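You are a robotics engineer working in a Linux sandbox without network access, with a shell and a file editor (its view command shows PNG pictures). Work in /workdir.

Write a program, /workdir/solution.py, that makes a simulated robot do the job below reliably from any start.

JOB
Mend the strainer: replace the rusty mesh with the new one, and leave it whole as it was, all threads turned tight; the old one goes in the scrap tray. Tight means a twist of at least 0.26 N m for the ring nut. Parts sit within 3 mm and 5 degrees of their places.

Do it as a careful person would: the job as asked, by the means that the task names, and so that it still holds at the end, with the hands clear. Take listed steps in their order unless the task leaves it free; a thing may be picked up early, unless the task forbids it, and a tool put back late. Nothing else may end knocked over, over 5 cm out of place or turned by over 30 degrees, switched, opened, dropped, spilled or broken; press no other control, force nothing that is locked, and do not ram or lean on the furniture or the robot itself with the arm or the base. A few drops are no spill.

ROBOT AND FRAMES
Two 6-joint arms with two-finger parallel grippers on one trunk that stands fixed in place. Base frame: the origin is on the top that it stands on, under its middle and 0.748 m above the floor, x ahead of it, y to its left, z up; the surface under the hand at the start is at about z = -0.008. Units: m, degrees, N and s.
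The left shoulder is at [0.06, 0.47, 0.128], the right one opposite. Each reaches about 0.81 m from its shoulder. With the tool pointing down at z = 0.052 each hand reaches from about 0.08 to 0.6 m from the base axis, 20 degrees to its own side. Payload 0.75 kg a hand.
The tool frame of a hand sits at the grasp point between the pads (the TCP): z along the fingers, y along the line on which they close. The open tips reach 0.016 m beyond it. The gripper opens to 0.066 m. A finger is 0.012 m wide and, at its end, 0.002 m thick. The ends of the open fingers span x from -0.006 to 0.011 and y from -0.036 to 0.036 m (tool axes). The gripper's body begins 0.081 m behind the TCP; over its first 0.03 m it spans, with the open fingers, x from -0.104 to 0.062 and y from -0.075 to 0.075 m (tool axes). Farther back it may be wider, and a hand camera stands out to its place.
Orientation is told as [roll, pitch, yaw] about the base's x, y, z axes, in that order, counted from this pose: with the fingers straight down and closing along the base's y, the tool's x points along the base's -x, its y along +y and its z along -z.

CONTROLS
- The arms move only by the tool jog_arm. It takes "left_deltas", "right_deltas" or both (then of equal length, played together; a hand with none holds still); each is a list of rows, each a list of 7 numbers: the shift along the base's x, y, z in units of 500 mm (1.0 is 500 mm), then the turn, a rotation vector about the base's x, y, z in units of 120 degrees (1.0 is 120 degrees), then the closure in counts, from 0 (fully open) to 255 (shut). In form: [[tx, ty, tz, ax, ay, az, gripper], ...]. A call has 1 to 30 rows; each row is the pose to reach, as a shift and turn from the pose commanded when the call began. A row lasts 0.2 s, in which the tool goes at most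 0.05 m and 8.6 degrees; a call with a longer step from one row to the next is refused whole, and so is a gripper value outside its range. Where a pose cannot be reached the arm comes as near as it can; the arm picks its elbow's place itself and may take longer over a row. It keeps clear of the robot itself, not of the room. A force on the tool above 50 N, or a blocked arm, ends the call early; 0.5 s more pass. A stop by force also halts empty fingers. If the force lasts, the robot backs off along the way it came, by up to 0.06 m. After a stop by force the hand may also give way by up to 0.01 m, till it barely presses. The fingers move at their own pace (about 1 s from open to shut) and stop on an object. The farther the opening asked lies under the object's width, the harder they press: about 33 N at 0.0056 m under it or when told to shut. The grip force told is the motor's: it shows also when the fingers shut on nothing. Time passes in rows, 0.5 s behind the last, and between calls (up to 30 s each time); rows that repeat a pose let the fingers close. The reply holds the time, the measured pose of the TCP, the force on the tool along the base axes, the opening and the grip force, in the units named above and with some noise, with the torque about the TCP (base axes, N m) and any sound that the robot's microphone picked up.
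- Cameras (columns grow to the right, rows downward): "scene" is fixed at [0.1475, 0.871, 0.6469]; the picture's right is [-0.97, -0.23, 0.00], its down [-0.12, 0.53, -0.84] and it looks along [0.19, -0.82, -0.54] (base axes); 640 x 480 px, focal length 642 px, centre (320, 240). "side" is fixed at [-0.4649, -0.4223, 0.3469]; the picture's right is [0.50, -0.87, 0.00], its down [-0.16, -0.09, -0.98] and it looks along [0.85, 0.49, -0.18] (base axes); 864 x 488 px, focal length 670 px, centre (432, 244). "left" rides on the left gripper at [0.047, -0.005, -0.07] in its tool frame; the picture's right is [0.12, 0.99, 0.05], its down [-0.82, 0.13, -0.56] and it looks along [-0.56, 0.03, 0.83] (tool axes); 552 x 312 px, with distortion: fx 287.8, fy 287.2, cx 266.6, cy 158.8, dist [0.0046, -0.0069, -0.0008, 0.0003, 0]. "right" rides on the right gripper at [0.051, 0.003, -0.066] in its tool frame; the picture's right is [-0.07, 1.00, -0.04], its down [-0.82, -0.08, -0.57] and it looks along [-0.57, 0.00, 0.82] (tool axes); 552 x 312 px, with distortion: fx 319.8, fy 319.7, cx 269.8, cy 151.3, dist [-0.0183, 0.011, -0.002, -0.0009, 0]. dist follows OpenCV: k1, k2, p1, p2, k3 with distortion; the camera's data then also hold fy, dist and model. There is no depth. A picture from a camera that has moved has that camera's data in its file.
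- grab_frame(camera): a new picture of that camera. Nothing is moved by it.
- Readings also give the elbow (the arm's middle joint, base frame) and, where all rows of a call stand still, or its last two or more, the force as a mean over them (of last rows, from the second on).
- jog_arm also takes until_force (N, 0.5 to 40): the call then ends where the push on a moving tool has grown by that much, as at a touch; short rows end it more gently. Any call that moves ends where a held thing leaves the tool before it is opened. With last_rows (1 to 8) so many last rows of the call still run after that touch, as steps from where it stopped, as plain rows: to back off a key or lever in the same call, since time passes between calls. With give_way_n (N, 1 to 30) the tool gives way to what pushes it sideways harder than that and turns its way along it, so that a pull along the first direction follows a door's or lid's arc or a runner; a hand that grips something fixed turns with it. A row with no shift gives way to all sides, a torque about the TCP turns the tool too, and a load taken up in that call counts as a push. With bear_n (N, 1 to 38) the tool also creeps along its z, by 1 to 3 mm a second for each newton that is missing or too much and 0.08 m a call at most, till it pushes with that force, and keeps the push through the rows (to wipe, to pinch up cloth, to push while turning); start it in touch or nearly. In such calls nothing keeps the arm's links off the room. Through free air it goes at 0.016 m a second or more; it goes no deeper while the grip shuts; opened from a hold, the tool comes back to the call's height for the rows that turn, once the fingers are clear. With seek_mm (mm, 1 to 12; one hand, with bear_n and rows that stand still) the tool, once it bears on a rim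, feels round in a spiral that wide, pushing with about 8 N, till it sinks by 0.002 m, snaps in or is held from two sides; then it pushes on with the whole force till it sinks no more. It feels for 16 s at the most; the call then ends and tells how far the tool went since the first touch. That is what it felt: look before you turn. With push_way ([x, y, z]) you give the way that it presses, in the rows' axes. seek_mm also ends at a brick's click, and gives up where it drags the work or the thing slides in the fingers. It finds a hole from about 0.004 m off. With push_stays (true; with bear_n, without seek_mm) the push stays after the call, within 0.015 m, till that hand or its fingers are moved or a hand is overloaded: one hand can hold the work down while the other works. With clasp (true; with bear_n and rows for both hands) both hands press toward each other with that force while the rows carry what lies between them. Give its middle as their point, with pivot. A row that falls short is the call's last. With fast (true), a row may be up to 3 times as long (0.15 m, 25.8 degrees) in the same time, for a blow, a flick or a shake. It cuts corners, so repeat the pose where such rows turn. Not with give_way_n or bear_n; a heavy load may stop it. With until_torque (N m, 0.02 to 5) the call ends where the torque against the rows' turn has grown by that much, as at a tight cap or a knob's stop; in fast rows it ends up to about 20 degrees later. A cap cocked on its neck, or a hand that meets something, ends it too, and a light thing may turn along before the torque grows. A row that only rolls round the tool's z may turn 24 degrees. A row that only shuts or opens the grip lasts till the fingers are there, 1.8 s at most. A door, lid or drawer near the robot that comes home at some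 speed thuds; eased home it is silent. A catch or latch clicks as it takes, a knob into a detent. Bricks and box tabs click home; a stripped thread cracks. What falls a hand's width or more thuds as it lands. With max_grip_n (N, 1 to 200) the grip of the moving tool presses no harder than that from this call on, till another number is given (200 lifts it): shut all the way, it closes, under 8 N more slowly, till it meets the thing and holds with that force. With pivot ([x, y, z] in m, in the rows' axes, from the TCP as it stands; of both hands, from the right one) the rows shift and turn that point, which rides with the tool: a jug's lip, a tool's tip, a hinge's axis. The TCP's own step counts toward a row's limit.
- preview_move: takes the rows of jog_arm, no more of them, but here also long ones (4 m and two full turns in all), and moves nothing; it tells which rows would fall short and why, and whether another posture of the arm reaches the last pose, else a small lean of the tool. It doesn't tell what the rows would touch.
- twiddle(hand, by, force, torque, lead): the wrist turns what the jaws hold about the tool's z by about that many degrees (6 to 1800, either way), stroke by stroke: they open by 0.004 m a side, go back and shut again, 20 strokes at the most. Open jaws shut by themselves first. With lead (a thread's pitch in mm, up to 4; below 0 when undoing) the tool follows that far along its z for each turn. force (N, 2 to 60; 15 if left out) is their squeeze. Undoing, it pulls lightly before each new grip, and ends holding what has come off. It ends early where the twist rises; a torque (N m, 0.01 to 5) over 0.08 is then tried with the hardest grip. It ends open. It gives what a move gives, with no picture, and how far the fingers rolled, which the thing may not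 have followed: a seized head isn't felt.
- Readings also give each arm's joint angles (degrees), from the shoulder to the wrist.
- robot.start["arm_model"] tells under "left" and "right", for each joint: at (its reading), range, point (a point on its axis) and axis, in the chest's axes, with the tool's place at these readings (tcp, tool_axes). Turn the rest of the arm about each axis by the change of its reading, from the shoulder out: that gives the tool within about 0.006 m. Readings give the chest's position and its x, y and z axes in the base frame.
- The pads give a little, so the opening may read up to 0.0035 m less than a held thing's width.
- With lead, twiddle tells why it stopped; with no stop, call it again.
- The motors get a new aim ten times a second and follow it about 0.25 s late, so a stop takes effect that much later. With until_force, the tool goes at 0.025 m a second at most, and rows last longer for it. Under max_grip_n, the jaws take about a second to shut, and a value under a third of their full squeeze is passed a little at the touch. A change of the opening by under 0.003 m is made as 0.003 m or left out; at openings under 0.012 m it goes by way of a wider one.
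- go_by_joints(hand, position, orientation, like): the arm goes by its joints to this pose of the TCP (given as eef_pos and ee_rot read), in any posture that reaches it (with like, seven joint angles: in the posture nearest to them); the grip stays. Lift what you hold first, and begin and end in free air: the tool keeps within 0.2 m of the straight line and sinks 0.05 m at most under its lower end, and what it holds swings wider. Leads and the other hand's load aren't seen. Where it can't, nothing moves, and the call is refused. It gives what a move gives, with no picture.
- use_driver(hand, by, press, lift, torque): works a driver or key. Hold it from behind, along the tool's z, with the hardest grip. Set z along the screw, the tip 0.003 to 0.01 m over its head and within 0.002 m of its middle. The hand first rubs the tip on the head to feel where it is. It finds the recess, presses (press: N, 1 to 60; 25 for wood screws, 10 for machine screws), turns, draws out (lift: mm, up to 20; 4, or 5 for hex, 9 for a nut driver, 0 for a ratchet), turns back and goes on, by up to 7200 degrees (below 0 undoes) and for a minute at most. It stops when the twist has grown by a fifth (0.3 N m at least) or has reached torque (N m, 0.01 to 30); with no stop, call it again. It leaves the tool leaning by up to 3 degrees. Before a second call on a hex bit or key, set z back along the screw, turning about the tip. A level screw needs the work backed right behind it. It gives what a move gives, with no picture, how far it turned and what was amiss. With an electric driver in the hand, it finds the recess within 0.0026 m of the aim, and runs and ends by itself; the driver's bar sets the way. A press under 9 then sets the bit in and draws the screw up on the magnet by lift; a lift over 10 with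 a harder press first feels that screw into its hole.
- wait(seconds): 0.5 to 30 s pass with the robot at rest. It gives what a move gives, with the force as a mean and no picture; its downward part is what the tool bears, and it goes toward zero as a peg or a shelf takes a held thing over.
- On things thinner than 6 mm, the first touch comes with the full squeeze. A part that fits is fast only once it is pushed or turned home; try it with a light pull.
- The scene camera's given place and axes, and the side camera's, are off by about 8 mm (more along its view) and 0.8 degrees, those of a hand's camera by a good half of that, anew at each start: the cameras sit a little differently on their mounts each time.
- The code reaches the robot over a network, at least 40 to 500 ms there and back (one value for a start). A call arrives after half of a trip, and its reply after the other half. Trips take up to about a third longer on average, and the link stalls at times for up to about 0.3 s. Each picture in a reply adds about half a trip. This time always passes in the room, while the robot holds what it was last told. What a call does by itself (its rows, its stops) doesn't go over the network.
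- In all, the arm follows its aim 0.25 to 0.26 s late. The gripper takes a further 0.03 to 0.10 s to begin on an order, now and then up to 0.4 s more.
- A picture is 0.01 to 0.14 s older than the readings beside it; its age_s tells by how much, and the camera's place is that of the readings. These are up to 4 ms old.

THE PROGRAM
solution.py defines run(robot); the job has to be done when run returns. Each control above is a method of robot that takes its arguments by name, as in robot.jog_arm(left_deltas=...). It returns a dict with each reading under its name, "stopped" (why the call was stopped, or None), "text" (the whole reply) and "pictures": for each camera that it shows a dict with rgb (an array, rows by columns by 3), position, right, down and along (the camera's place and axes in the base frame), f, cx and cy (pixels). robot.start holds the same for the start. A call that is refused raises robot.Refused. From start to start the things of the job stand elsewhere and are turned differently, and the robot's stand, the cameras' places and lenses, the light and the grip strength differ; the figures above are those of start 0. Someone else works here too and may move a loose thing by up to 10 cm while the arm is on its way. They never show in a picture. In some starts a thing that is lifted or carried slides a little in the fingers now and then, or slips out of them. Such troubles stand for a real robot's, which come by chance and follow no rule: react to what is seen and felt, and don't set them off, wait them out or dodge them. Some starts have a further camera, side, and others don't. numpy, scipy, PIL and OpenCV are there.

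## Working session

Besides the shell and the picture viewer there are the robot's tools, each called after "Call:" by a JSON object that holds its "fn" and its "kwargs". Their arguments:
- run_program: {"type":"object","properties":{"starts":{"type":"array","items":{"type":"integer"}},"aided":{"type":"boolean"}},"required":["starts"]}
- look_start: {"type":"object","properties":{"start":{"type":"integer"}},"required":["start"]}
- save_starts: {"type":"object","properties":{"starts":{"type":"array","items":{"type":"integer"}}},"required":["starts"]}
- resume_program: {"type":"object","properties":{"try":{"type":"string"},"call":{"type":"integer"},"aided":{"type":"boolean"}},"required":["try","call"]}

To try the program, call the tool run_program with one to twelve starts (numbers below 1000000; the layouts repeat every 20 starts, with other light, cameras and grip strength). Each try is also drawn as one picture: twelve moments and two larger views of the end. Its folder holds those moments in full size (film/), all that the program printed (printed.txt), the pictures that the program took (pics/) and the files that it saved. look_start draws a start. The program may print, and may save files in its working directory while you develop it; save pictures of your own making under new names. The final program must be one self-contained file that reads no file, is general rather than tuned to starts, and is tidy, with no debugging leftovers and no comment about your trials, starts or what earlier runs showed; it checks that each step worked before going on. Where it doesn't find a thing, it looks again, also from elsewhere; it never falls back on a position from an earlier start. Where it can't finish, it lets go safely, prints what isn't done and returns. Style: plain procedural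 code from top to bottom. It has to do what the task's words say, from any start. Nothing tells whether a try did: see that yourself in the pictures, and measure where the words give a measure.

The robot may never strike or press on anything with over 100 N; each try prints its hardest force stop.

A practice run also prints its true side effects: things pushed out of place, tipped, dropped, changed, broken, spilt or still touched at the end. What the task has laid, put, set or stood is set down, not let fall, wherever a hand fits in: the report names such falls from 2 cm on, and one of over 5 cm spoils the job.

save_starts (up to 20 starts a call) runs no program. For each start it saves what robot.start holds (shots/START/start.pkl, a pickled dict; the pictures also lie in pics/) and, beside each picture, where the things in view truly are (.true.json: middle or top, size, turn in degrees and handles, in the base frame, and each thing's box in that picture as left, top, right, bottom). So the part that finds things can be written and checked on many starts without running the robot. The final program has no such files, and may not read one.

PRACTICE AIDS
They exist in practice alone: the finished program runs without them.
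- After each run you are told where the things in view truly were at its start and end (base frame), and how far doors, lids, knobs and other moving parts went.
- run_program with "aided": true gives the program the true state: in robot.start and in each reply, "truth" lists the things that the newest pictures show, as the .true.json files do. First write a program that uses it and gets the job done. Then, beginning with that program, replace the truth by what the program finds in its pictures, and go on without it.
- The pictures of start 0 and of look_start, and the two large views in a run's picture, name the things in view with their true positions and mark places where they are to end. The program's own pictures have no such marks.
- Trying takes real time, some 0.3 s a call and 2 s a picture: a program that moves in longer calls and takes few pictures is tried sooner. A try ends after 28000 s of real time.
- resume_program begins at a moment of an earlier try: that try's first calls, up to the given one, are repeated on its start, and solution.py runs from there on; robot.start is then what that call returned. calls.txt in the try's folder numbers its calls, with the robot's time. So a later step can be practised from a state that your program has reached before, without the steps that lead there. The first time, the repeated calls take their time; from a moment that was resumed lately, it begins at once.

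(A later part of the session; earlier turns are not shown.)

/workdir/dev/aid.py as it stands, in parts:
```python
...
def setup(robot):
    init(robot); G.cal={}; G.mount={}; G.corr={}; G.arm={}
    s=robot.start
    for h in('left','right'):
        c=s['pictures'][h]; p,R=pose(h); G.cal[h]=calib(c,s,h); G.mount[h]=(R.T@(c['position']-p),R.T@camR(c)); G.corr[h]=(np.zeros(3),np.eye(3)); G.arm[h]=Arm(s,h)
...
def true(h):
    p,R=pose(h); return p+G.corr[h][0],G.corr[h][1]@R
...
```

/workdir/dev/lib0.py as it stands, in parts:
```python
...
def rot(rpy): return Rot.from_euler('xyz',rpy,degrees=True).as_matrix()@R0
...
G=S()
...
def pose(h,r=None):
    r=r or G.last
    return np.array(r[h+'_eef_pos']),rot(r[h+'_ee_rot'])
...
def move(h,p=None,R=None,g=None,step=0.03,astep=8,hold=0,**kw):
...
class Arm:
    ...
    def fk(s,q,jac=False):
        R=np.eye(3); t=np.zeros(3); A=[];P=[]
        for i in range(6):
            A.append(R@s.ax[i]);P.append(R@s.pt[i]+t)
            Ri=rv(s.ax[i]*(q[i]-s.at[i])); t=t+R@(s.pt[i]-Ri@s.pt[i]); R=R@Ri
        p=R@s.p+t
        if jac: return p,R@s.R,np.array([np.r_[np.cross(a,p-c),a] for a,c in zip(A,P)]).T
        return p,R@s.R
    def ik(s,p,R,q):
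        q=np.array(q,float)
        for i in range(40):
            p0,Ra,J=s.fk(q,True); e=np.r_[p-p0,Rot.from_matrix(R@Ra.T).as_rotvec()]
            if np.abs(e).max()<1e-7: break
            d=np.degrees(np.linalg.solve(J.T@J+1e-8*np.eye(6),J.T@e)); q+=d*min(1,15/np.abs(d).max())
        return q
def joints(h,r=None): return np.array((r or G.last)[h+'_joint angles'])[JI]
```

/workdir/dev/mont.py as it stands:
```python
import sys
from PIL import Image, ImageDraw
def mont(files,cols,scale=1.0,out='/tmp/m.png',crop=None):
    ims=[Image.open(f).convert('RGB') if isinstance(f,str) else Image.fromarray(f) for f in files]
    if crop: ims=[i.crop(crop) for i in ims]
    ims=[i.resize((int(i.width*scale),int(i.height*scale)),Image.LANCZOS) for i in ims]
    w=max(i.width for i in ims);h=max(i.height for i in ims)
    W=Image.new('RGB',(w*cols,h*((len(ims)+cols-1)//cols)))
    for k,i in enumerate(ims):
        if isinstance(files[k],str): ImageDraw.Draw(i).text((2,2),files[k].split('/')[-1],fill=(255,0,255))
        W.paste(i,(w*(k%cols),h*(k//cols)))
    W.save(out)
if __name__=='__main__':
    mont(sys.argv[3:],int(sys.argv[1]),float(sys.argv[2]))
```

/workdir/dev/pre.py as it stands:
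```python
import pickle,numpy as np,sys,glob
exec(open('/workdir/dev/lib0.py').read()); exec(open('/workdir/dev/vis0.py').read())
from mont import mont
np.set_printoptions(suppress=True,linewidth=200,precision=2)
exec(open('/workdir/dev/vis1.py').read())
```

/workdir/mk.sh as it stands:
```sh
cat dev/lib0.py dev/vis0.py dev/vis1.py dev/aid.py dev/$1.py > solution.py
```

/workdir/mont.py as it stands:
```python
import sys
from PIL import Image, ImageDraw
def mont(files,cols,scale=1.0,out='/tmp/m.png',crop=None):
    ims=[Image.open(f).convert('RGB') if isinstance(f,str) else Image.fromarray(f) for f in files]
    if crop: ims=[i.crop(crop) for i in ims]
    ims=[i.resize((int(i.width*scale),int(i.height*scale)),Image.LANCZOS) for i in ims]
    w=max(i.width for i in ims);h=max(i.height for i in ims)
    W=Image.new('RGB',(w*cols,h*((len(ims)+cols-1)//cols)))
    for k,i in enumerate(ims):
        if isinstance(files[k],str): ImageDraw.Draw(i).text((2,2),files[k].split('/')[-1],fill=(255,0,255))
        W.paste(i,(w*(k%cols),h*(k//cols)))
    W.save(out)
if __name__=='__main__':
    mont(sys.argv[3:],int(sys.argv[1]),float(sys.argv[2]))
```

```bash
cd /workdir; cat runs/010_start0/printed.txt
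```

```text
every row is in reach
left hand would fall short: row 1 (row 1: joint 5 at its end (1 is at the shoulder); short by 0.298 m and 0.0 degrees; no clear posture reaches the last pose from here)
t: 3.9
left_eef_pos: [0.2406, 0.0307, 0.2089]
left_ee_rot: [0.3, -0.1, -0.1]
left_contact_force: [1.0, -0.8, 2.6]
left_ft_torque: [0.06, 0.03, -0.02]
left_width: 0.066
left_gripper_force: 0.1
left_joint angles: [67.7, 24.3, 0.0, 59.7, -0.2, 96.3, 67.5]
left_elbow: [0.127, 0.306, 0.3769]
right_eef_pos: [0.2504, -0.2808, 0.2517]
right_ee_rot: [-0.6, 0.8, 0.0]
right_contact_force: [2.1, 2.4, 1.8]
right_ft_torque: [-0.12, 0.07, 0.01]
right_width: 0.066
right_gripper_force: 0.0
right_joint angles: [44.7, -16.4, 0.0, 102.8, 0.1, 94.6, 44.7]
right_elbow: [0.04, -0.489, 0.4331]
chest position: [-0.0, -0.0001, 0.1279]
chest axes: [[1.0, 0.0, 0.0], [0.0, 1.0, 0.0], [0.0, 0.0, 1.0]]
gbj q [67.7 24.3 59.7 -0.2 96.3 67.5] e [ 0.04 -0.15 -0.05  0.24 -0.09  0.2 ] dp [ 0.6  0.7 -1.1] [0.3, -0.1, -0.1] F [1.0, -0.8, 2.6] T [0.06, 0.03, -0.02]
roll-60 q [67.8 24.3 60.1 -0.2 96.   8.4] e [-0.06 -0.14 -0.46  0.21  0.25 -0.7 ] dp [ 0.4  0.6 -3.3] [0.2, 0.3, -59.3] F [-0.6, 0.2, 1.2] T [0.0, 0.0, 0.02]
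roll-60 q [ 67.8  24.4  60.1  -0.2  96.  -51.8] e [-0.05 -0.24 -0.46  0.17  0.23 -0.5 ] dp [ 0.3  0.3 -4.3] [-0.3, 0.4, -119.5] F [-0.1, -0.7, 0.6] T [-0.01, -0.03, 0.0]
roll-60 q [  67.8   24.5   60.1   -0.2   96.  -111.7] e [-0.05 -0.35 -0.45  0.16  0.18 -0.6 ] dp [ 0.3  0.4 -5.1] [-0.6, -0.1, -179.4] F [0.6, 1.8, -0.1] T [-0.12, 0.02, 0.02]
roll90 q [ 67.8  24.6  60.1   0.   96.1 -22.9] e [-0.05 -0.44 -0.47 -0.02  0.15  0.6 ] dp [ 0.   0.5 -5.9] [-0.3, 0.7, -90.6] F [1.3, -1.2, 2.4] T [0.13, -0.01, 0.01]
roll90 q [67.8 24.8 60.1  0.  96.3 67. ] e [-0.06 -0.65 -0.45  0.04 -0.09  0.7 ] dp [-0.5  0.7 -7.1] [1.0, 0.4, -0.7] F [-2.4, 5.3, -2.3] T [-0.07, -0.05, 0.01]
roll90 q [ 67.8  24.7  60.    0.   96.3 157. ] e [-0.06 -0.56 -0.33  0.02 -0.15  0.7 ] dp [-0.3  0.8 -7.1] [0.4, -1.0, 89.3] F [-0.8, 1.3, -0.6] T [-0.01, 0.05, -0.02]
roll-90 q [67.7 24.7 60.1  0.  96.3 68.4] e [ 0.04 -0.55 -0.45  0.04 -0.09 -0.7 ] dp [ 0.   0.8 -7.1] [1.0, 0.3, 0.7] F [-0.9, 2.7, -1.0] T [-0.07, 0.01, -0.01]
step0.3 q [67.9 24.9 60.2  0.2 96.4 68. ] e [ 0.14 -0.45 -0.25  0.14  0.11 -0.  ] dp [ 1.6  0.4 -4.6] [1.3, 0.7, 0.2] F [-1.9, 2.0, -0.8] T [-0.07, -0.05, 0.04]
step0.3 q [68.1 25.  60.6  0.7 96.5 68.2] e [ 0.24 -0.25 -0.35 -0.06  0.31  0.1 ] dp [ 2.3  0.4 -3.3] [1.6, 1.3, 0.1] F [0.6, -1.3, 1.7] T [-0.02, -0.07, -0.03]
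step0.3 q [68.3 25.1 60.7  1.  96.7 68.4] e [ 0.34 -0.05 -0.15 -0.06  0.41  0.2 ] dp [ 2.7 -0.1 -0.8] [1.9, 1.8, 0.1] F [-0.2, -0.9, 1.6] T [-0.08, -0.08, 0.0]
step0.3 q [68.8 25.7 60.7  1.3 97.3 68.8] e [ 0.14 -0.35  0.15 -0.06  0.11  0.1 ] dp [ 1.7 -0.5 -2.6] [3.0, 2.5, 0.0] F [-0.6, 0.9, -0.1] T [-0.1, -0.07, 0.01]
step0.3 q [69.1 25.9 61.2  1.5 97.4 69. ] e [ 0.14 -0.25 -0.05  0.04  0.31  0.2 ] dp [ 1.4 -0.5 -2.5] [3.7, 3.0, -0.1] F [0.2, 0.1, 0.7] T [-0.1, -0.07, -0.02]
step0.3 q [69.4 26.1 61.4  1.8 97.7 69.2] e [ 0.14 -0.15  0.05  0.04  0.31  0.3 ] dp [ 2.  -0.6 -1.2] [4.3, 3.5, -0.2] F [-0.1, -1.1, 1.7] T [-0.1, -0.08, 0.0]
step0.3 q [69.6 26.7 61.6  2.1 98.3 69.4] e [ 0.24 -0.45  0.15  0.04  0.01  0.4 ] dp [ 1.9 -0.4 -2.7] [5.4, 4.2, -0.2] F [-0.8, 1.5, 1.1] T [-0.07, -0.07, 0.02]
step0.3 q [69.9 26.9 61.8  2.5 98.5 69.6] e [ 0.24 -0.35  0.25 -0.06  0.11  0.5 ] dp [ 2.5 -0.9 -1.2] [5.8, 4.7, -0.2] F [0.2, -1.2, 1.2] T [-0.08, -0.04, 0.02]
step0.3 q [70.5 27.1 62.2  2.5 98.8 70.2] e [-0.06 -0.25  0.15  0.24  0.11  0.2 ] dp [ 1.  -0.8 -1.5] [6.8, 5.0, -0.2] F [0.8, -1.9, 1.3] T [-0.02, -0.01, -0.02]
step-0.3 q [70.2 27.3 62.2  2.5 98.9 70.2] e [-0.06 -0.75 -0.15 -0.06 -0.29 -0.1 ] dp [-1.2  0.5 -6.5] [7.0, 5.1, 0.1] F [0.6, 1.2, 0.3] T [0.1, 0.03, -0.02]
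step-0.3 q [69.9 27.3 62.2  2.3 98.6 70. ] e [-0.06 -1.05 -0.45 -0.16 -0.29 -0.2 ] dp [ -1.9   1.  -10.6] [6.8, 4.9, 0.2] F [-0.2, 1.4, -0.9] T [0.12, 0.05, 0.01]
step-0.3 q [69.6 27.3 62.1  2.2 98.3 69.8] e [-0.06 -1.35 -0.65 -0.36 -0.29 -0.3 ] dp [ -2.5   1.1 -14.1] [6.5, 4.7, 0.3] F [-1.5, 2.6, -0.9] T [-0.03, 0.03, -0.02]
step-0.3 q [69.4 27.4 62.1  1.7 98.  69.6] e [-0.16 -1.75 -0.95 -0.16 -0.29 -0.4 ] dp [ -2.7   1.7 -17.9] [6.4, 4.1, 0.3] F [-1.7, 1.0, -1.7] T [0.03, 0.08, 0.03]
step-0.3 q [69.2 27.4 61.9  1.3 97.7 69.5] e [-0.26 -2.05 -1.05 -0.06 -0.29 -0.6 ] dp [ -3.5   1.8 -21.6] [6.1, 3.6, 0.4] F [-0.4, 1.0, -1.9] T [0.05, 0.07, 0.0]
step-0.3 q [68.9 27.4 61.8  1.  97.1 69.1] e [-0.26 -2.35 -1.25 -0.06  0.01 -0.5 ] dp [ -3.    0.9 -25.3] [5.5, 3.2, 0.4] F [-0.1, 0.4, -2.1] T [0.07, 0.05, 0.04]
step-0.3 q [68.5 27.  61.4  0.8 96.6 68.4] e [-0.16 -2.25 -1.15 -0.16  0.21 -0.1 ] dp [ -2.1  -0.7 -24. ] [4.3, 2.5, 0.0] F [1.2, -1.8, -0.7] T [0.09, 0.1, -0.03]
step-0.3 q [68.2 27.  60.6  0.4 96.6 68.2] e [-0.16 -2.55 -0.65 -0.06 -0.09 -0.2 ] dp [ -1.5  -1.2 -24.1] [3.7, 1.9, 0.1] F [-0.9, 0.6, -2.1] T [-0.1, -0.03, -0.01]
step-0.3 q [67.9 26.6 60.5  0.1 96.4 68. ] e [-0.16 -2.45 -0.85 -0.06 -0.19 -0.3 ] dp [ -1.6  -0.4 -24.3] [3.2, 1.4, 0.2] F [-0.2, 0.4, -3.1] T [0.06, 0.09, 0.03]
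step-0.3 q [67.4 26.6 59.9 -0.1 96.4 67.6] e [ 0.04 -2.75 -0.55 -0.16 -0.49 -0.2 ] dp [ -0.8  -0.5 -25.2] [2.6, 0.9, 0.2] F [-0.1, -0.1, -1.8] T [0.05, 0.07, -0.02]
step-0.3 q [67.1 25.9 59.7 -0.3 95.8 67.2] e [ 0.04 -2.35 -0.65 -0.26 -0.19 -0.1 ] dp [ -0.6  -0.8 -23.3] [1.4, 0.3, 0.2] F [-0.3, -1.9, -1.5] T [0.08, 0.07, 0.01]
step-0.3 q [66.8 25.5 59.7 -0.5 95.3 66.9] e [ 0.04 -2.25 -0.95 -0.36  0.01 -0.1 ] dp [ -0.9  -0.7 -23.8] [0.7, -0.3, 0.2] F [1.7, -2.6, -0.3] T [0.07, 0.06, 0.01]
step-0.3 q [66.6 25.  59.7 -1.1 94.7 66.7] e [-0.06 -2.05 -1.25 -0.06  0.31 -0.2 ] dp [ -0.4  -0.7 -23.5] [-0.2, -1.3, 0.2] F [1.7, -4.0, 0.4] T [0.07, 0.05, -0.01]
step-0.3 q [66.5 25.  59.3 -1.3 94.7 66.6] e [-0.26 -2.35 -1.15 -0.16  0.01 -0.4 ] dp [ -2.3  -1.5 -25.8] [-0.5, -1.7, 0.3] F [-1.6, 0.5, -2.4] T [-0.05, 0.01, 0.04]
step0.3 q [66.6 24.9 59.3 -1.3 94.6 66.7] e [-0.06 -1.95 -0.85  0.14  0.41 -0.2 ] dp [  0.8  -1.6 -20.8] [-0.6, -1.7, 0.2] F [1.9, -4.6, 1.0] T [0.0, 0.03, 0.03]
step0.3 q [66.9 24.9 59.3 -1.1 95.  66.9] e [-0.06 -1.65 -0.55  0.24  0.31 -0.1 ] dp [  0.8  -1.6 -16.7] [-0.3, -1.4, 0.1] F [0.4, -2.8, 0.7] T [0.02, -0.04, 0.02]
step0.3 q [67.2 24.9 59.4 -0.9 95.2 67. ] e [-0.06 -1.35 -0.35  0.34  0.41  0.1 ] dp [  2.   -1.8 -12.4] [-0.2, -1.1, 0.0] F [1.3, -2.8, 1.5] T [-0.1, -0.07, -0.01]
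step0.3 q [67.3 24.9 59.5 -0.4 95.5 67.1] e [ 0.14 -1.05 -0.15  0.14  0.41  0.3 ] dp [ 2.5 -1.6 -9.2] [0.0, -0.5, -0.1] F [0.9, -3.2, 2.0] T [-0.08, -0.05, 0.0]
step0.3 q [67.6 24.8 59.5 -0.1 96.  67.4] e [ 0.14 -0.65  0.15  0.14  0.21  0.3 ] dp [ 2.1 -1.3 -5.1] [0.4, 0.1, -0.1] F [0.9, -1.4, 0.8] T [-0.11, -0.08, 0.0]
step0.3 q [67.9 24.9 59.8  0.2 96.6 67.7] e [ 0.14 -0.45  0.15  0.14 -0.09  0.3 ] dp [ 1.7  0.1 -2.7] [1.1, 0.7, -0.1] F [-0.3, 0.9, 0.0] T [-0.07, -0.1, -0.04]
step0.3 q [68.1 25.2 59.8  0.5 96.8 68. ] e [ 0.24 -0.45  0.45  0.14  0.01  0.3 ] dp [ 2.6 -0.8 -1.6] [1.6, 1.1, -0.2] F [0.6, -1.2, 0.8] T [-0.06, -0.06, 0.01]
step0.3 q [68.5 25.3 60.4  0.9 96.9 68.3] e [ 0.14 -0.25  0.15  0.04  0.21  0.3 ] dp [ 1.6 -0.5 -1.6] [2.2, 1.7, -0.2] F [0.2, -0.7, 1.4] T [0.01, -0.04, 0.0]
step0.3 q [68.8 25.7 60.9  1.2 97.1 68.5] e [ 0.14 -0.35 -0.05  0.04  0.31  0.4 ] dp [ 1.8 -0.6 -2.7] [3.0, 2.4, -0.3] F [-0.3, 1.1, 1.2] T [-0.06, -0.05, -0.05]
step0.3 q [69.1 26.  61.   1.5 97.5 68.7] e [ 0.14 -0.35  0.15  0.04  0.21  0.5 ] dp [ 2.  -0.9 -2.1] [3.6, 3.0, -0.3] F [1.3, -0.7, 0.9] T [-0.04, -0.04, -0.02]
Traceback (most recent call last):
  File "solution.py", line 298, in run
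    try: main(robot)
         ~~~~^^^^^^^
  File "solution.py", line 324, in main
    jm([qc+am*s*f for f,s in zip(np.repeat(np.linspace(1,.1,10),2),np.tile([1,1,-1,-1],5))]+[qc]); E('dither')
    ~~^^^^^^^^^^^^^^^^^^^^^^^^^^^^^^^^^^^^^^^^^^^^^^^^^^^^^^^^^^^^^^^^^^^^^^^^^^^^^^^^^^^^^^^^^^^
  File "solution.py", line 317, in jm
    G.last=robot.jog_arm(**{h+'_deltas':out}); G.cmd[h]=(p,R); G.moves.append((h,G.cmd[h],G.last))
           ~~~~~~~~~~~~~^^^^^^^^^^^^^^^^^^^^^
Refused: row 3 steps farther than a row can; nothing moved
```

```bash
cd /workdir; cat > dev/e8.py <<'E'
def main(robot):
    setup(robot); rs=np.random.default_rng(int(robot.start['left_eef_pos'][0]*1e4)); D=[]
    for h,o,s in(('left','right',1),('right','left',-1)):
        A=G.arm[h]
        P=np.array([.25,-.28*s,.25]); G.last=robot.go_by_joints(hand=o,position=list(P),orientation=[0,0,0]); G.cmd[o]=(P,rot([0,0,0]))
        P=np.array([.24,.03*s,.23]); G.last=robot.go_by_joints(hand=h,position=list(P),orientation=[0,0,0]); G.cmd[h]=(P,rot([0,0,0]))
        def E(tag):
            q=joints(h); D.append((h,tag,q,A.ik(*G.cmd[h],q),pose(h),G.cmd[h],G.last[h+'_contact_force'],G.last['stopped'],A.ik(*pose(h),q)))
        def jm(rows):
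            p0,Ra=G.cmd[h]; out=[]
            for q in rows:
                p,R=A.fk(q); out.append([float(x) for x in np.r_[(p-p0)/.5,np.degrees(Rot.from_matrix(R@Ra.T).as_rotvec())/120,0]])
            G.last=robot.jog_arm(**{h+'_deltas':out},fast=True); G.cmd[h]=(p,R)
        qc=A.ik(*G.cmd[h],joints(h)); E('0')
        if s>0:
          for k in range(8):
            qc=A.ik(P+rs.normal(size=3)*.003,rot([0,0,0]),qc)
            am=np.array([.6,1.6,-1.,.6,.8,0.8])
            jm([qc+am*sg*f for f,sg in zip(np.repeat(np.linspace(1,.15,8),3),np.tile([1,1,1,-1,-1,-1],4))]+[qc]); E('dither')
          for k in range(8):
            qc=A.ik(P+rs.normal(size=3)*.003,rot([0,0,0]),qc)
            am=np.array([1.2,-3.5,-2.2,1.2,1.5,1.5])
            jm([qc+am*f for f in(.5,1,1,1,.75,.5,.25,0,0)]); E('reapp')
          robot.wait(seconds=10); G.last=robot.wait(seconds=1); E('wait')
        for k in range(22):
            y=rs.uniform(0,.3)
            move(h,[rs.uniform(.16,.32),y*s,rs.uniform(.2,.27)],rot([0,0,rs.uniform(-60,60)]),hold=1); E('rand')
        move(h,[.2,.27*s,.22],rot([0,0,0]))
        if s>0:
          for k in range(10):
            move(h,[rs.uniform(.12,.3),rs.uniform(.25,.3),rs.uniform(.05,.15)],rot([0,0,rs.uniform(-30,30)]),hold=1); E('rand')
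          move(h,[.2,.27*s,.22],rot([0,0,0]))
    pickle.dump((D,robot.start['arm_model']),open('D.pkl','wb'))
E
sh mk.sh e8
```

```text
(no output)
```

Call:
{"fn": "run_program", "kwargs": {"starts": [0,3,4], "aided": true}}

```text
start 0: the program ran to its end; ended at 214 s after 79 calls; force stops 0; side effects: none; picture: runs/011_start0/film.png
truly, at the start (base frame, m): new mesh middle [0.179, -0.057, 0.028], turned 170.0 degrees; swirl plug middle [0.251, 0.028, 0.104], turned -91.0 degrees; strainer bowl middle [0.251, 0.028, 0.098], turned -91.0 degrees; ring nut middle [0.251, 0.028, 0.057], turned -91.0 degrees; drain knob middle [0.251, 0.028, 0.142], turned -91.0 degrees; rusty mesh middle [0.251, 0.028, 0.074], turned -91.0 degrees; scrap top [0.351, -0.157, 0.004], turned 83.0 degrees; strainer head middle [0.251, 0.028, 0.03], turned -91.0 degrees; strainer board middle [0.312, 0.033, -0.004], turned -95.0 degrees; scrap tray middle [0.351, -0.157, 0.011], turned 83.0 degrees; teal t-shirt middle [0.581, -0.168, 0.024], its own corners (two of the hem, then the upper outer ends) [[0.66, -0.171, -0.006], [0.587, -0.172, -0.006], [0.541, -0.065, -0.007], [0.628, -0.249, -0.007]], the middle of its top edge [0.499, -0.137, -0.003], 20% lying open; strainer leaflet middle [0.627, 0.222, 0.125], turned -100.0 degrees
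truly, at the end (base frame, m): new mesh middle [0.179, -0.057, 0.028], turned 170.0 degrees; swirl plug middle [0.251, 0.028, 0.104], turned -91.0 degrees; strainer bowl middle [0.251, 0.028, 0.098], turned -91.0 degrees; ring nut middle [0.251, 0.028, 0.057], turned -91.0 degrees; drain knob middle [0.251, 0.028, 0.142], turned -91.0 degrees; rusty mesh middle [0.251, 0.028, 0.074], turned -91.0 degrees; scrap top [0.351, -0.157, 0.004], turned 83.0 degrees; scrap tray middle [0.351, -0.157, 0.011], turned 83.0 degrees; strainer head middle [0.251, 0.028, 0.03], turned -91.0 degrees; strainer board middle [0.312, 0.033, -0.004], turned -95.0 degrees; folded teal t-shirt middle [0.517, -0.446, 0.028], turned 85.0 degrees; strainer leaflet middle [0.627, 0.222, 0.125], turned -100.0 degrees; folded teal t-shirt middle [0.516, -0.441, 0.006], turned 84.0 degrees; linen tray middle [0.517, -0.443, -0.002], turned 85.0 degrees; teal t-shirt middle [0.581, -0.168, 0.024], its own corners (two of the hem, then the upper outer ends) [[0.66, -0.171, -0.006], [0.587, -0.172, -0.006], [0.541, -0.065, -0.007], [0.628, -0.249, -0.007]], the middle of its top edge [0.499, -0.137, -0.003], 20% lying open

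start 3: the program ran to its end; ended at 205 s after 79 calls; force stops 0; side effects: none; picture: runs/011_start3/film.png
truly, at the start (base frame, m): new mesh middle [0.17, 0.067, 0.029], turned 51.0 degrees; swirl plug middle [0.259, 0.061, 0.105], turned -91.0 degrees; strainer bowl middle [0.259, 0.061, 0.099], turned -91.0 degrees; ring nut middle [0.259, 0.061, 0.057], turned -91.0 degrees; drain knob middle [0.259, 0.061, 0.142], turned -91.0 degrees; rusty mesh middle [0.259, 0.061, 0.075], turned -91.0 degrees; scrap top [0.374, -0.094, 0.005], turned -16.0 degrees; strainer head middle [0.259, 0.061, 0.031], turned -91.0 degrees; scrap tray middle [0.374, -0.094, 0.012], turned -16.0 degrees; strainer board middle [0.316, 0.061, -0.003], turned -85.0 degrees; strainer leaflet middle [0.59, 0.322, 0.126], turned -78.0 degrees; teal t-shirt middle [0.617, -0.088, 0.025], its own corners (two of the hem, then the upper outer ends) [[0.696, -0.076, -0.006], [0.625, -0.091, -0.006], [0.56, 0.006, -0.006], [0.679, -0.16, -0.006]], the middle of its top edge [0.532, -0.072, -0.002], 20% lying open
truly, at the end (base frame, m): new mesh middle [0.17, 0.067, 0.029], turned 51.0 degrees; swirl plug middle [0.259, 0.061, 0.105], turned -91.0 degrees; strainer bowl middle [0.259, 0.061, 0.099], turned -91.0 degrees; ring nut middle [0.259, 0.061, 0.057], turned -91.0 degrees; drain knob middle [0.259, 0.061, 0.142], turned -91.0 degrees; rusty mesh middle [0.259, 0.061, 0.075], turned -91.0 degrees; scrap top [0.374, -0.094, 0.005], turned -16.0 degrees; strainer head middle [0.259, 0.061, 0.031], turned -91.0 degrees; scrap tray middle [0.374, -0.094, 0.012], turned -16.0 degrees; strainer board middle [0.316, 0.061, -0.003], turned -85.0 degrees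; strainer leaflet middle [0.59, 0.322, 0.126], turned -78.0 degrees

start 4: the program ran to its end; ended at 218 s after 79 calls; force stops 0; side effects: none; picture: runs/011_start4/film.png
truly, at the start (base frame, m): new mesh middle [0.171, -0.18, 0.028], turned -144.0 degrees; swirl plug middle [0.239, 0.008, 0.104], turned -105.0 degrees; strainer bowl middle [0.239, 0.008, 0.098], turned -105.0 degrees; ring nut middle [0.239, 0.008, 0.057], turned -105.0 degrees; drain knob middle [0.239, 0.008, 0.141], turned -105.0 degrees; rusty mesh middle [0.239, 0.008, 0.074], turned -105.0 degrees; scrap top [0.287, -0.153, 0.004], turned 2.0 degrees; strainer head middle [0.239, 0.008, 0.03], turned -105.0 degrees; scrap tray middle [0.287, -0.153, 0.011], turned 2.0 degrees; strainer board middle [0.302, 0.014, -0.004], turned -96.0 degrees; teal t-shirt middle [0.568, -0.19, 0.024], its own corners (two of the hem, then the upper outer ends) [[0.647, -0.194, -0.006], [0.575, -0.194, -0.007], [0.53, -0.087, -0.007], [0.614, -0.272, -0.007]], the middle of its top edge [0.487, -0.158, -0.003], 20% lying open; strainer leaflet middle [0.616, 0.18, 0.125], turned -93.0 degrees; folded teal t-shirt middle [0.501, -0.468, 0.027], turned 85.0 degrees; folded teal t-shirt middle [0.5, -0.462, 0.006], turned 83.0 degrees; linen tray middle [0.501, -0.465, -0.002], turned 84.0 degrees
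truly, at the end (base frame, m): new mesh middle [0.171, -0.18, 0.028], turned -144.0 degrees; swirl plug middle [0.239, 0.008, 0.104], turned -105.0 degrees; strainer bowl middle [0.239, 0.008, 0.098], turned -105.0 degrees; ring nut middle [0.239, 0.008, 0.057], turned -105.0 degrees; drain knob middle [0.239, 0.008, 0.141], turned -105.0 degrees; rusty mesh middle [0.239, 0.008, 0.074], turned -105.0 degrees; scrap top [0.287, -0.153, 0.004], turned 2.0 degrees; scrap tray middle [0.287, -0.153, 0.011], turned 2.0 degrees; strainer head middle [0.239, 0.008, 0.03], turned -105.0 degrees; strainer board middle [0.302, 0.014, -0.004], turned -96.0 degrees; strainer leaflet middle [0.616, 0.18, 0.125], turned -93.0 degrees; folded teal t-shirt middle [0.501, -0.468, 0.027], turned 85.0 degrees; folded teal t-shirt middle [0.5, -0.462, 0.006], turned 83.0 degrees; teal t-shirt middle [0.568, -0.19, 0.024], its own corners (two of the hem, then the upper outer ends) [[0.647, -0.194, -0.006], [0.575, -0.194, -0.007], [0.53, -0.087, -0.007], [0.614, -0.272, -0.007]], the middle of its top edge [0.487, -0.158, -0.003], 20% lying open; linen tray middle [0.501, -0.465, -0.002], turned 84.0 degrees
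```

```bash
cd /workdir; cat > /tmp/a.py <<'E'
exec(open('/workdir/dev/pre.py').read())
for f in sorted(glob.glob('runs/011*/D.pkl')):
    D,_=pickle.load(open(f,'rb')); print(f)
    for tag in('dither','reapp','wait'):
        e=np.array([np.r_[d[3]-d[8],(d[4][0]-d[5][0])*1000] for d in D if d[1]==tag]); print(tag,e.mean(0),e.std(0))
    for h in('left','right'):
        X=[d for d in D if d[0]==h]; e=np.array([d[3]-d[8] for d in X])[1:]; dq=np.diff([d[2] for d in X],axis=0); k=np.array([d[1]=='rand' for d in X])[1:]
        for i in range(6):
            a=e[k&(dq[:,i]>1),i]; b=e[k&(dq[:,i]<-1),i]
            if len(a) and len(b): print(h,i,'+ %.2f sd %.2f  - %.2f sd %.2f'%(a.mean(),a.std(),b.mean(),b.std()),len(a),len(b))
E
python3 /tmp/a.py
```

```text
runs/011_start0/D.pkl
dither [ -0.01  -1.38  -0.49   0.03   0.04  -0.15   0.48  -1.14 -13.99] [0.11 0.31 0.4  0.09 0.24 0.16 0.84 1.14 2.4 ]
reapp [-0.06 -0.13 -0.12 -0.2  -0.11 -0.27 -1.24 -0.03 -1.62] [0.08 0.31 0.59 0.11 0.34 0.11 0.58 0.9  0.61]
wait [-0.01 -0.45  0.32 -0.21 -0.17 -0.24 -0.32 -1.26 -2.09] [0. 0. 0. 0. 0. 0. 0. 0. 0.]
left 0 + 0.16 sd 0.15  - -0.01 sd 0.18 13 17
left 1 + -0.17 sd 0.20  - -1.55 sd 0.62 14 14
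left 2 + 0.24 sd 0.21  - -0.96 sd 0.33 15 14
left 4 + 0.28 sd 0.24  - -0.25 sd 0.26 16 13
left 5 + 0.24 sd 0.14  - -0.14 sd 0.31 14 18
right 0 + 0.20 sd 0.12  - -0.18 sd 0.12 9 12
right 1 + -0.07 sd 0.24  - -1.91 sd 0.37 12 9
right 2 + 0.08 sd 0.37  - -0.90 sd 0.42 9 12
right 4 + 0.37 sd 0.25  - -0.21 sd 0.19 11 8
right 5 + 0.27 sd 0.16  - -0.22 sd 0.25 10 12
runs/011_start3/D.pkl
dither [ -0.06  -1.32  -0.44  -0.02   0.05  -0.08  -0.11  -1.33 -13.2 ] [0.04 0.1  0.26 0.07 0.23 0.16 0.4  0.37 1.89]
reapp [-0.18 -0.12 -0.22 -0.12 -0.06 -0.08 -1.99 -0.18 -2.1 ] [0.09 0.13 0.26 0.13 0.22 0.13 0.51 0.35 0.5 ]
wait [ 0.05 -0.   -0.37 -0.39  0.    0.18 -1.24  0.54 -1.94] [0. 0. 0. 0. 0. 0. 0. 0. 0.]
left 0 + 0.14 sd 0.18  - -0.20 sd 0.18 17 15
left 1 + -0.12 sd 0.31  - -1.80 sd 0.69 11 16
left 2 + 0.09 sd 0.22  - -0.65 sd 0.51 19 10
left 4 + 0.20 sd 0.27  - -0.24 sd 0.16 14 14
left 5 + 0.17 sd 0.13  - -0.20 sd 0.30 17 14
right 0 + 0.12 sd 0.16  - -0.19 sd 0.16 11 10
right 1 + -0.25 sd 0.30  - -1.88 sd 0.38 9 10
right 2 + 0.06 sd 0.25  - -0.76 sd 0.37 10 11
right 4 + 0.15 sd 0.29  - -0.09 sd 0.22 9 13
right 5 + 0.14 sd 0.19  - -0.33 sd 0.22 12 10
runs/011_start4/D.pkl
dither [ -0.    -1.48  -0.22   0.01  -0.07   0.08   0.6   -1.44 -13.34] [0.05 0.18 0.2  0.08 0.2  0.16 0.63 0.51 1.61]
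reapp [-0.13 -0.36 -0.07 -0.13 -0.01 -0.13 -1.29 -0.97 -3.36] [0.07 0.19 0.42 0.07 0.27 0.06 0.69 0.45 1.43]
wait [-0.09 -0.54  0.5  -0.17 -0.35 -0.11 -0.83 -1.45 -1.89] [0. 0. 0. 0. 0. 0. 0. 0. 0.]
left 0 + 1.81 sd 1.12  - 1.79 sd 1.44 12 16
left 1 + 2.76 sd 2.01  - 1.50 sd 1.91 14 16
left 2 + -3.45 sd 2.50  - -4.75 sd 3.05 15 16
left 4 + 1.15 sd 1.62  - 0.46 sd 1.09 12 17
left 5 + 3.63 sd 1.99  - 3.78 sd 2.30 17 15
right 0 + 0.14 sd 0.11  - -0.28 sd 0.15 11 8
right 1 + -0.20 sd 0.21  - -1.69 sd 0.31 11 11
right 2 + -0.07 sd 0.20  - -0.72 sd 0.28 11 11
right 4 + 0.12 sd 0.13  - -0.10 sd 0.19 10 10
right 5 + 0.26 sd 0.20  - -0.27 sd 0.16 10 11
```

```bash
cd /workdir; cat > /tmp/a.py <<'E'
exec(open('/workdir/dev/pre.py').read())
import json
for s in range(20):
    T={}
    for ss in(s,s+20):
      for f in glob.glob(f'shots/{ss}/pics/*.true.json'):
        for t in json.load(open(f))['things']: T[t['name']]=t
    o='%2d '%s
    for n in['strainer head','new mesh','scrap tray']:
        p=np.array(T[n]['centre'][:2])*1000
        o+='%s (%4.0f,%4.0f) L%3.0f R%3.0f | '%(n[-4:],*p,np.linalg.norm(p-[60,470]),np.linalg.norm(p-[60,-470]))
    h=np.array(T['strainer head']['centre'][:2])*1000; b=T['strainer board']
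    print(o,'board',(np.array(b['centre'][:2])*1000-h).round(),b['yaw'],T['strainer head']['yaw'],'leaf',(np.array(T['strainer leaflet']['centre'][:2])*1000-h).round())
st=pickle.load(open('shots/0/start.pkl','rb')); print(st['arm_model']['left']); print(st['text'][-600:])
D,_=pickle.load(open('runs/011_start4/D.pkl','rb'))
for d in D[17:30]: print(d[2],d[3]-d[8],d[5][0],d[7])
E
python3 /tmp/a.py
```

```text
 0 head ( 251,  28) L482 R533 | mesh ( 179, -57) L540 R430 | tray ( 351,-157) L691 R427 |  board [61.  5.] -95.0 -91.0 leaf [376. 194.]
 1 head ( 211, 106) L394 R595 | mesh ( 253, -95) L597 R422 | tray ( 361, -63) L612 R506 |  board [71. -7.] -79.0 -94.0 leaf [318. 225.]
 2 head ( 199, -47) L535 R445 | mesh ( 145,  42) L436 R519 | tray ( 240,-184) L678 R338 |  board [64. 15.] -100.0 -109.0 leaf [383. 157.]
 3 head ( 259,  61) L455 R567 | mesh ( 170,  67) L418 R548 | tray ( 374, -94) L646 R490 |  board [57.  0.] -85.0 -91.0 leaf [331. 261.]
 4 head ( 239,   8) L495 R510 | mesh ( 171,-180) L659 R311 | tray ( 287,-153) L663 R390 |  board [63.  6.] -96.0 -105.0 leaf [377. 172.]
 5 head ( 200,  42) L450 R531 | mesh ( 122,-185) L658 R292 | tray ( 280,-145) L653 R392 |  board [ 63. -14.] -102.0 -102.0 leaf [384. 123.]
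 6 head ( 236,  73) L434 R571 | mesh ( 178, -24) L508 R461 | tray ( 267,-151) L655 R380 |  board [ 56. -11.] -90.0 -76.0 leaf [356. 216.]
 7 head ( 205,  88) L409 R577 | mesh ( 131, -65) L540 R411 | tray ( 311,-107) L629 R441 |  board [ 54. -12.] -91.0 -102.0 leaf [329. 244.]
 8 head ( 171, -37) L519 R447 | mesh ( 106,-172) L644 R302 | tray ( 240,-212) L705 R315 |  board [65. 17.] -84.0 -83.0 leaf [340. 258.]
 9 head ( 210,  35) L460 R527 | mesh (  43,-104) L574 R366 | tray ( 235,-152) L646 R363 |  board [ 55. -14.] -103.0 -97.0 leaf [372.  82.]
10 head ( 220,  69) L432 R562 | mesh ( 241, -88) L587 R423 | tray ( 351, -90) L631 R479 |  board [54. 10.] -82.0 -92.0 leaf [292. 302.]
11 head ( 207, -16) L508 R477 | mesh ( 111,-169) L641 R305 | tray ( 280,-202) L707 R347 |  board [51. -3.] -101.0 -88.0 leaf [384. 101.]
12 head ( 158,  30) L451 R510 | mesh (   2, -92) L565 R382 | tray ( 233,-163) L656 R352 |  board [ 64. -13.] -101.0 -101.0 leaf [395.  92.]
13 head ( 163,  27) L455 R508 | mesh (  98,  81) L391 R552 | tray ( 198,-122) L608 R374 |  board [69. -1.] -101.0 -101.0 leaf [387. 149.]
14 head ( 288, -43) L561 R484 | mesh ( 189,-121) L605 R372 | tray ( 384,-211) L754 R415 |  board [55. 24.] -93.0 -100.0 leaf [369. 252.]
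15 head ( 169, -26) L508 R457 | mesh (  97,-242) L713 R231 | tray ( 278,-201) L706 R346 |  board [64. -9.] -98.0 -98.0 leaf [385. 204.]
16 head ( 204,  78) L418 R567 | mesh ( 137,  47) L430 R523 | tray ( 274, -80) L590 R445 |  board [63. 13.] -79.0 -79.0 leaf [295. 318.]
17 head ( 215,  12) L484 R506 | mesh ( 170,-206) L685 R286 | tray ( 334,-156) L683 R417 |  board [ 59. -11.] -90.0 -84.0 leaf [332. 211.]
18 head ( 217,  46) L452 R539 | mesh ( 184,-182) L664 R314 | tray ( 336,-107) L640 R456 |  board [56. -5.] -87.0 -85.0 leaf [327. 245.]
19 head ( 264, -16) L527 R498 | mesh ( 203,-164) L650 R338 | tray ( 350,-191) L722 R402 |  board [ 49. -13.] -96.0 -88.0 leaf [360. 165.]
{'at': [60.41, 18.82, 0.01, 55.04, -0.01, 107.04, 60.31], 'range': [[-175.0, 175.0], [-104.0, 70.0], [0.0, 0.0], [2.0, 178.0], [-175.0, 175.0], [-105.0, 126.0], [-175.0, 175.0]], 'point': [[0.06, 0.47, -0.048], [0.06, 0.47, 0.0], [0.06, 0.47, 0.0], [0.1356, 0.3368, 0.2648], [0.2305, 0.1698, 0.3204], [0.2779, 0.0862, 0.3482], [0.2771, 0.0877, 0.2435]], 'axis': [[0.0, 0.0, -1.0], [0.8696, 0.4938, 0.0], [0.0, 0.0, 0.0], [0.8696, 0.4938, 0.0], [-0.4743, 0.8353, -0.278], [0.8696, 0.4938, 0.0002], [0.0076, -0.0138, 0.9999]], 'slides': [False, False, False, False, False, False, False], 'tcp': [0.2765, 0.089, 0.1485], 'tool_axes': [[-1.0, 0.0008, 0.0068], [0.0009, 0.9999, 0.0138], [-0.0068, 0.0138, -0.9999]]}
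act_force: [-0.9, 0.0, 0.4]
left_ft_torque: [-0.01, 0.02, -0.03]
left_width: 0.066
left_gripper_force: 0.1
left_joint angles: [60.4, 18.8, 0.0, 55.0, 0.0, 107.0, 60.3]
left_elbow: [0.1358, 0.3369, 0.3932]
right_eef_pos: [0.2741, -0.0958, 0.2772]
right_ee_rot: [-0.6, 0.4, 0.0]
right_contact_force: [-0.2, 0.7, -0.2]
right_ft_torque: [0.01, 0.02, 0.03]
right_width: 0.066
right_gripper_force: 0.1
right_joint angles: [60.2, 16.9, 0.0, 57.9, 0.1, 106.0, 60.2]
right_elbow: [0.1321, -0.3449, 0.3979]
chest position: [-0.0, -0.0001, 0.1279]
chest axes: [[1.0, 0.0, 0.0], [0.0, 1.0, 0.0], [0.0, 0.0, 1.0]]
[67.9 24.5 57.   0.3 98.9 67.9] [-0.09 -0.54  0.5  -0.17 -0.35 -0.11] [0.24 0.03 0.22] None
[ 52.8 -24.2 110.3   0.1  95.1  96.6] [-0.11 -1.06 -0.23 -0.04  0.08  0.18] [0.2  0.29 0.25] None
[ 63.6  23.1  54.7   0.  103.3 116.5] [ 0.1  -0.34 -0.71  0.   -0.06  0.36] [0.26 0.05 0.25] None
[55.5 12.8 69.8 -0.1 99.7  2.9] [-0.1  -2.2   0.14  0.09 -0.15 -0.13] [0.29 0.13 0.26] None
[ 49.  -15.  103.2   0.   93.3  46.2] [-0.2  -1.54  0.18  0.04 -0.12 -0.02] [0.24 0.27 0.25] None
[65.4 11.5 71.   0.1 98.4 42.1] [ 0.14  0.05 -1.25 -0.1   0.35 -0.1 ] [0.23 0.09 0.26] None
[ 65.8  16.6  62.6   0.1 101.6  80.4] [ 0.09 -0.22 -0.75 -0.07  0.14  0.27] [0.24 0.07 0.26] None
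[36.3 -6.5 97.   0.1 91.2 -8.9] [-0.28 -1.9   0.13 -0.05  0.15 -0.56] [0.31 0.28 0.24] None
[ 59.8  44.7  13.6  -0.1 122.8  42.4] [ 1.33  0.24 -0.55  0.14 -0.75  4.02] [0.31 0.01 0.27] None
[ 58.3  22.1  59.7   0.1 100.6  52.7] [ 1.26  3.01 -9.07 -0.04  3.64  4.02] [0.3  0.06 0.25] None
[ 55.8 -20.1 116.    0.1  85.7  49.1] [ 2.53  2.16 -3.41 -0.04 -0.38  4.7 ] [0.2  0.25 0.21] None
[ 56.6  21.6  54.3   0.1 104.9 105.7] [  1.63   6.37 -12.14  -0.02   4.95   4.17] [0.31 0.07 0.27] None
[74.   6.9 88.3  0.1 87.1 68.7] [ 0.95  2.15 -6.22 -0.02  1.92  2.89] [0.17 0.08 0.21] None
```

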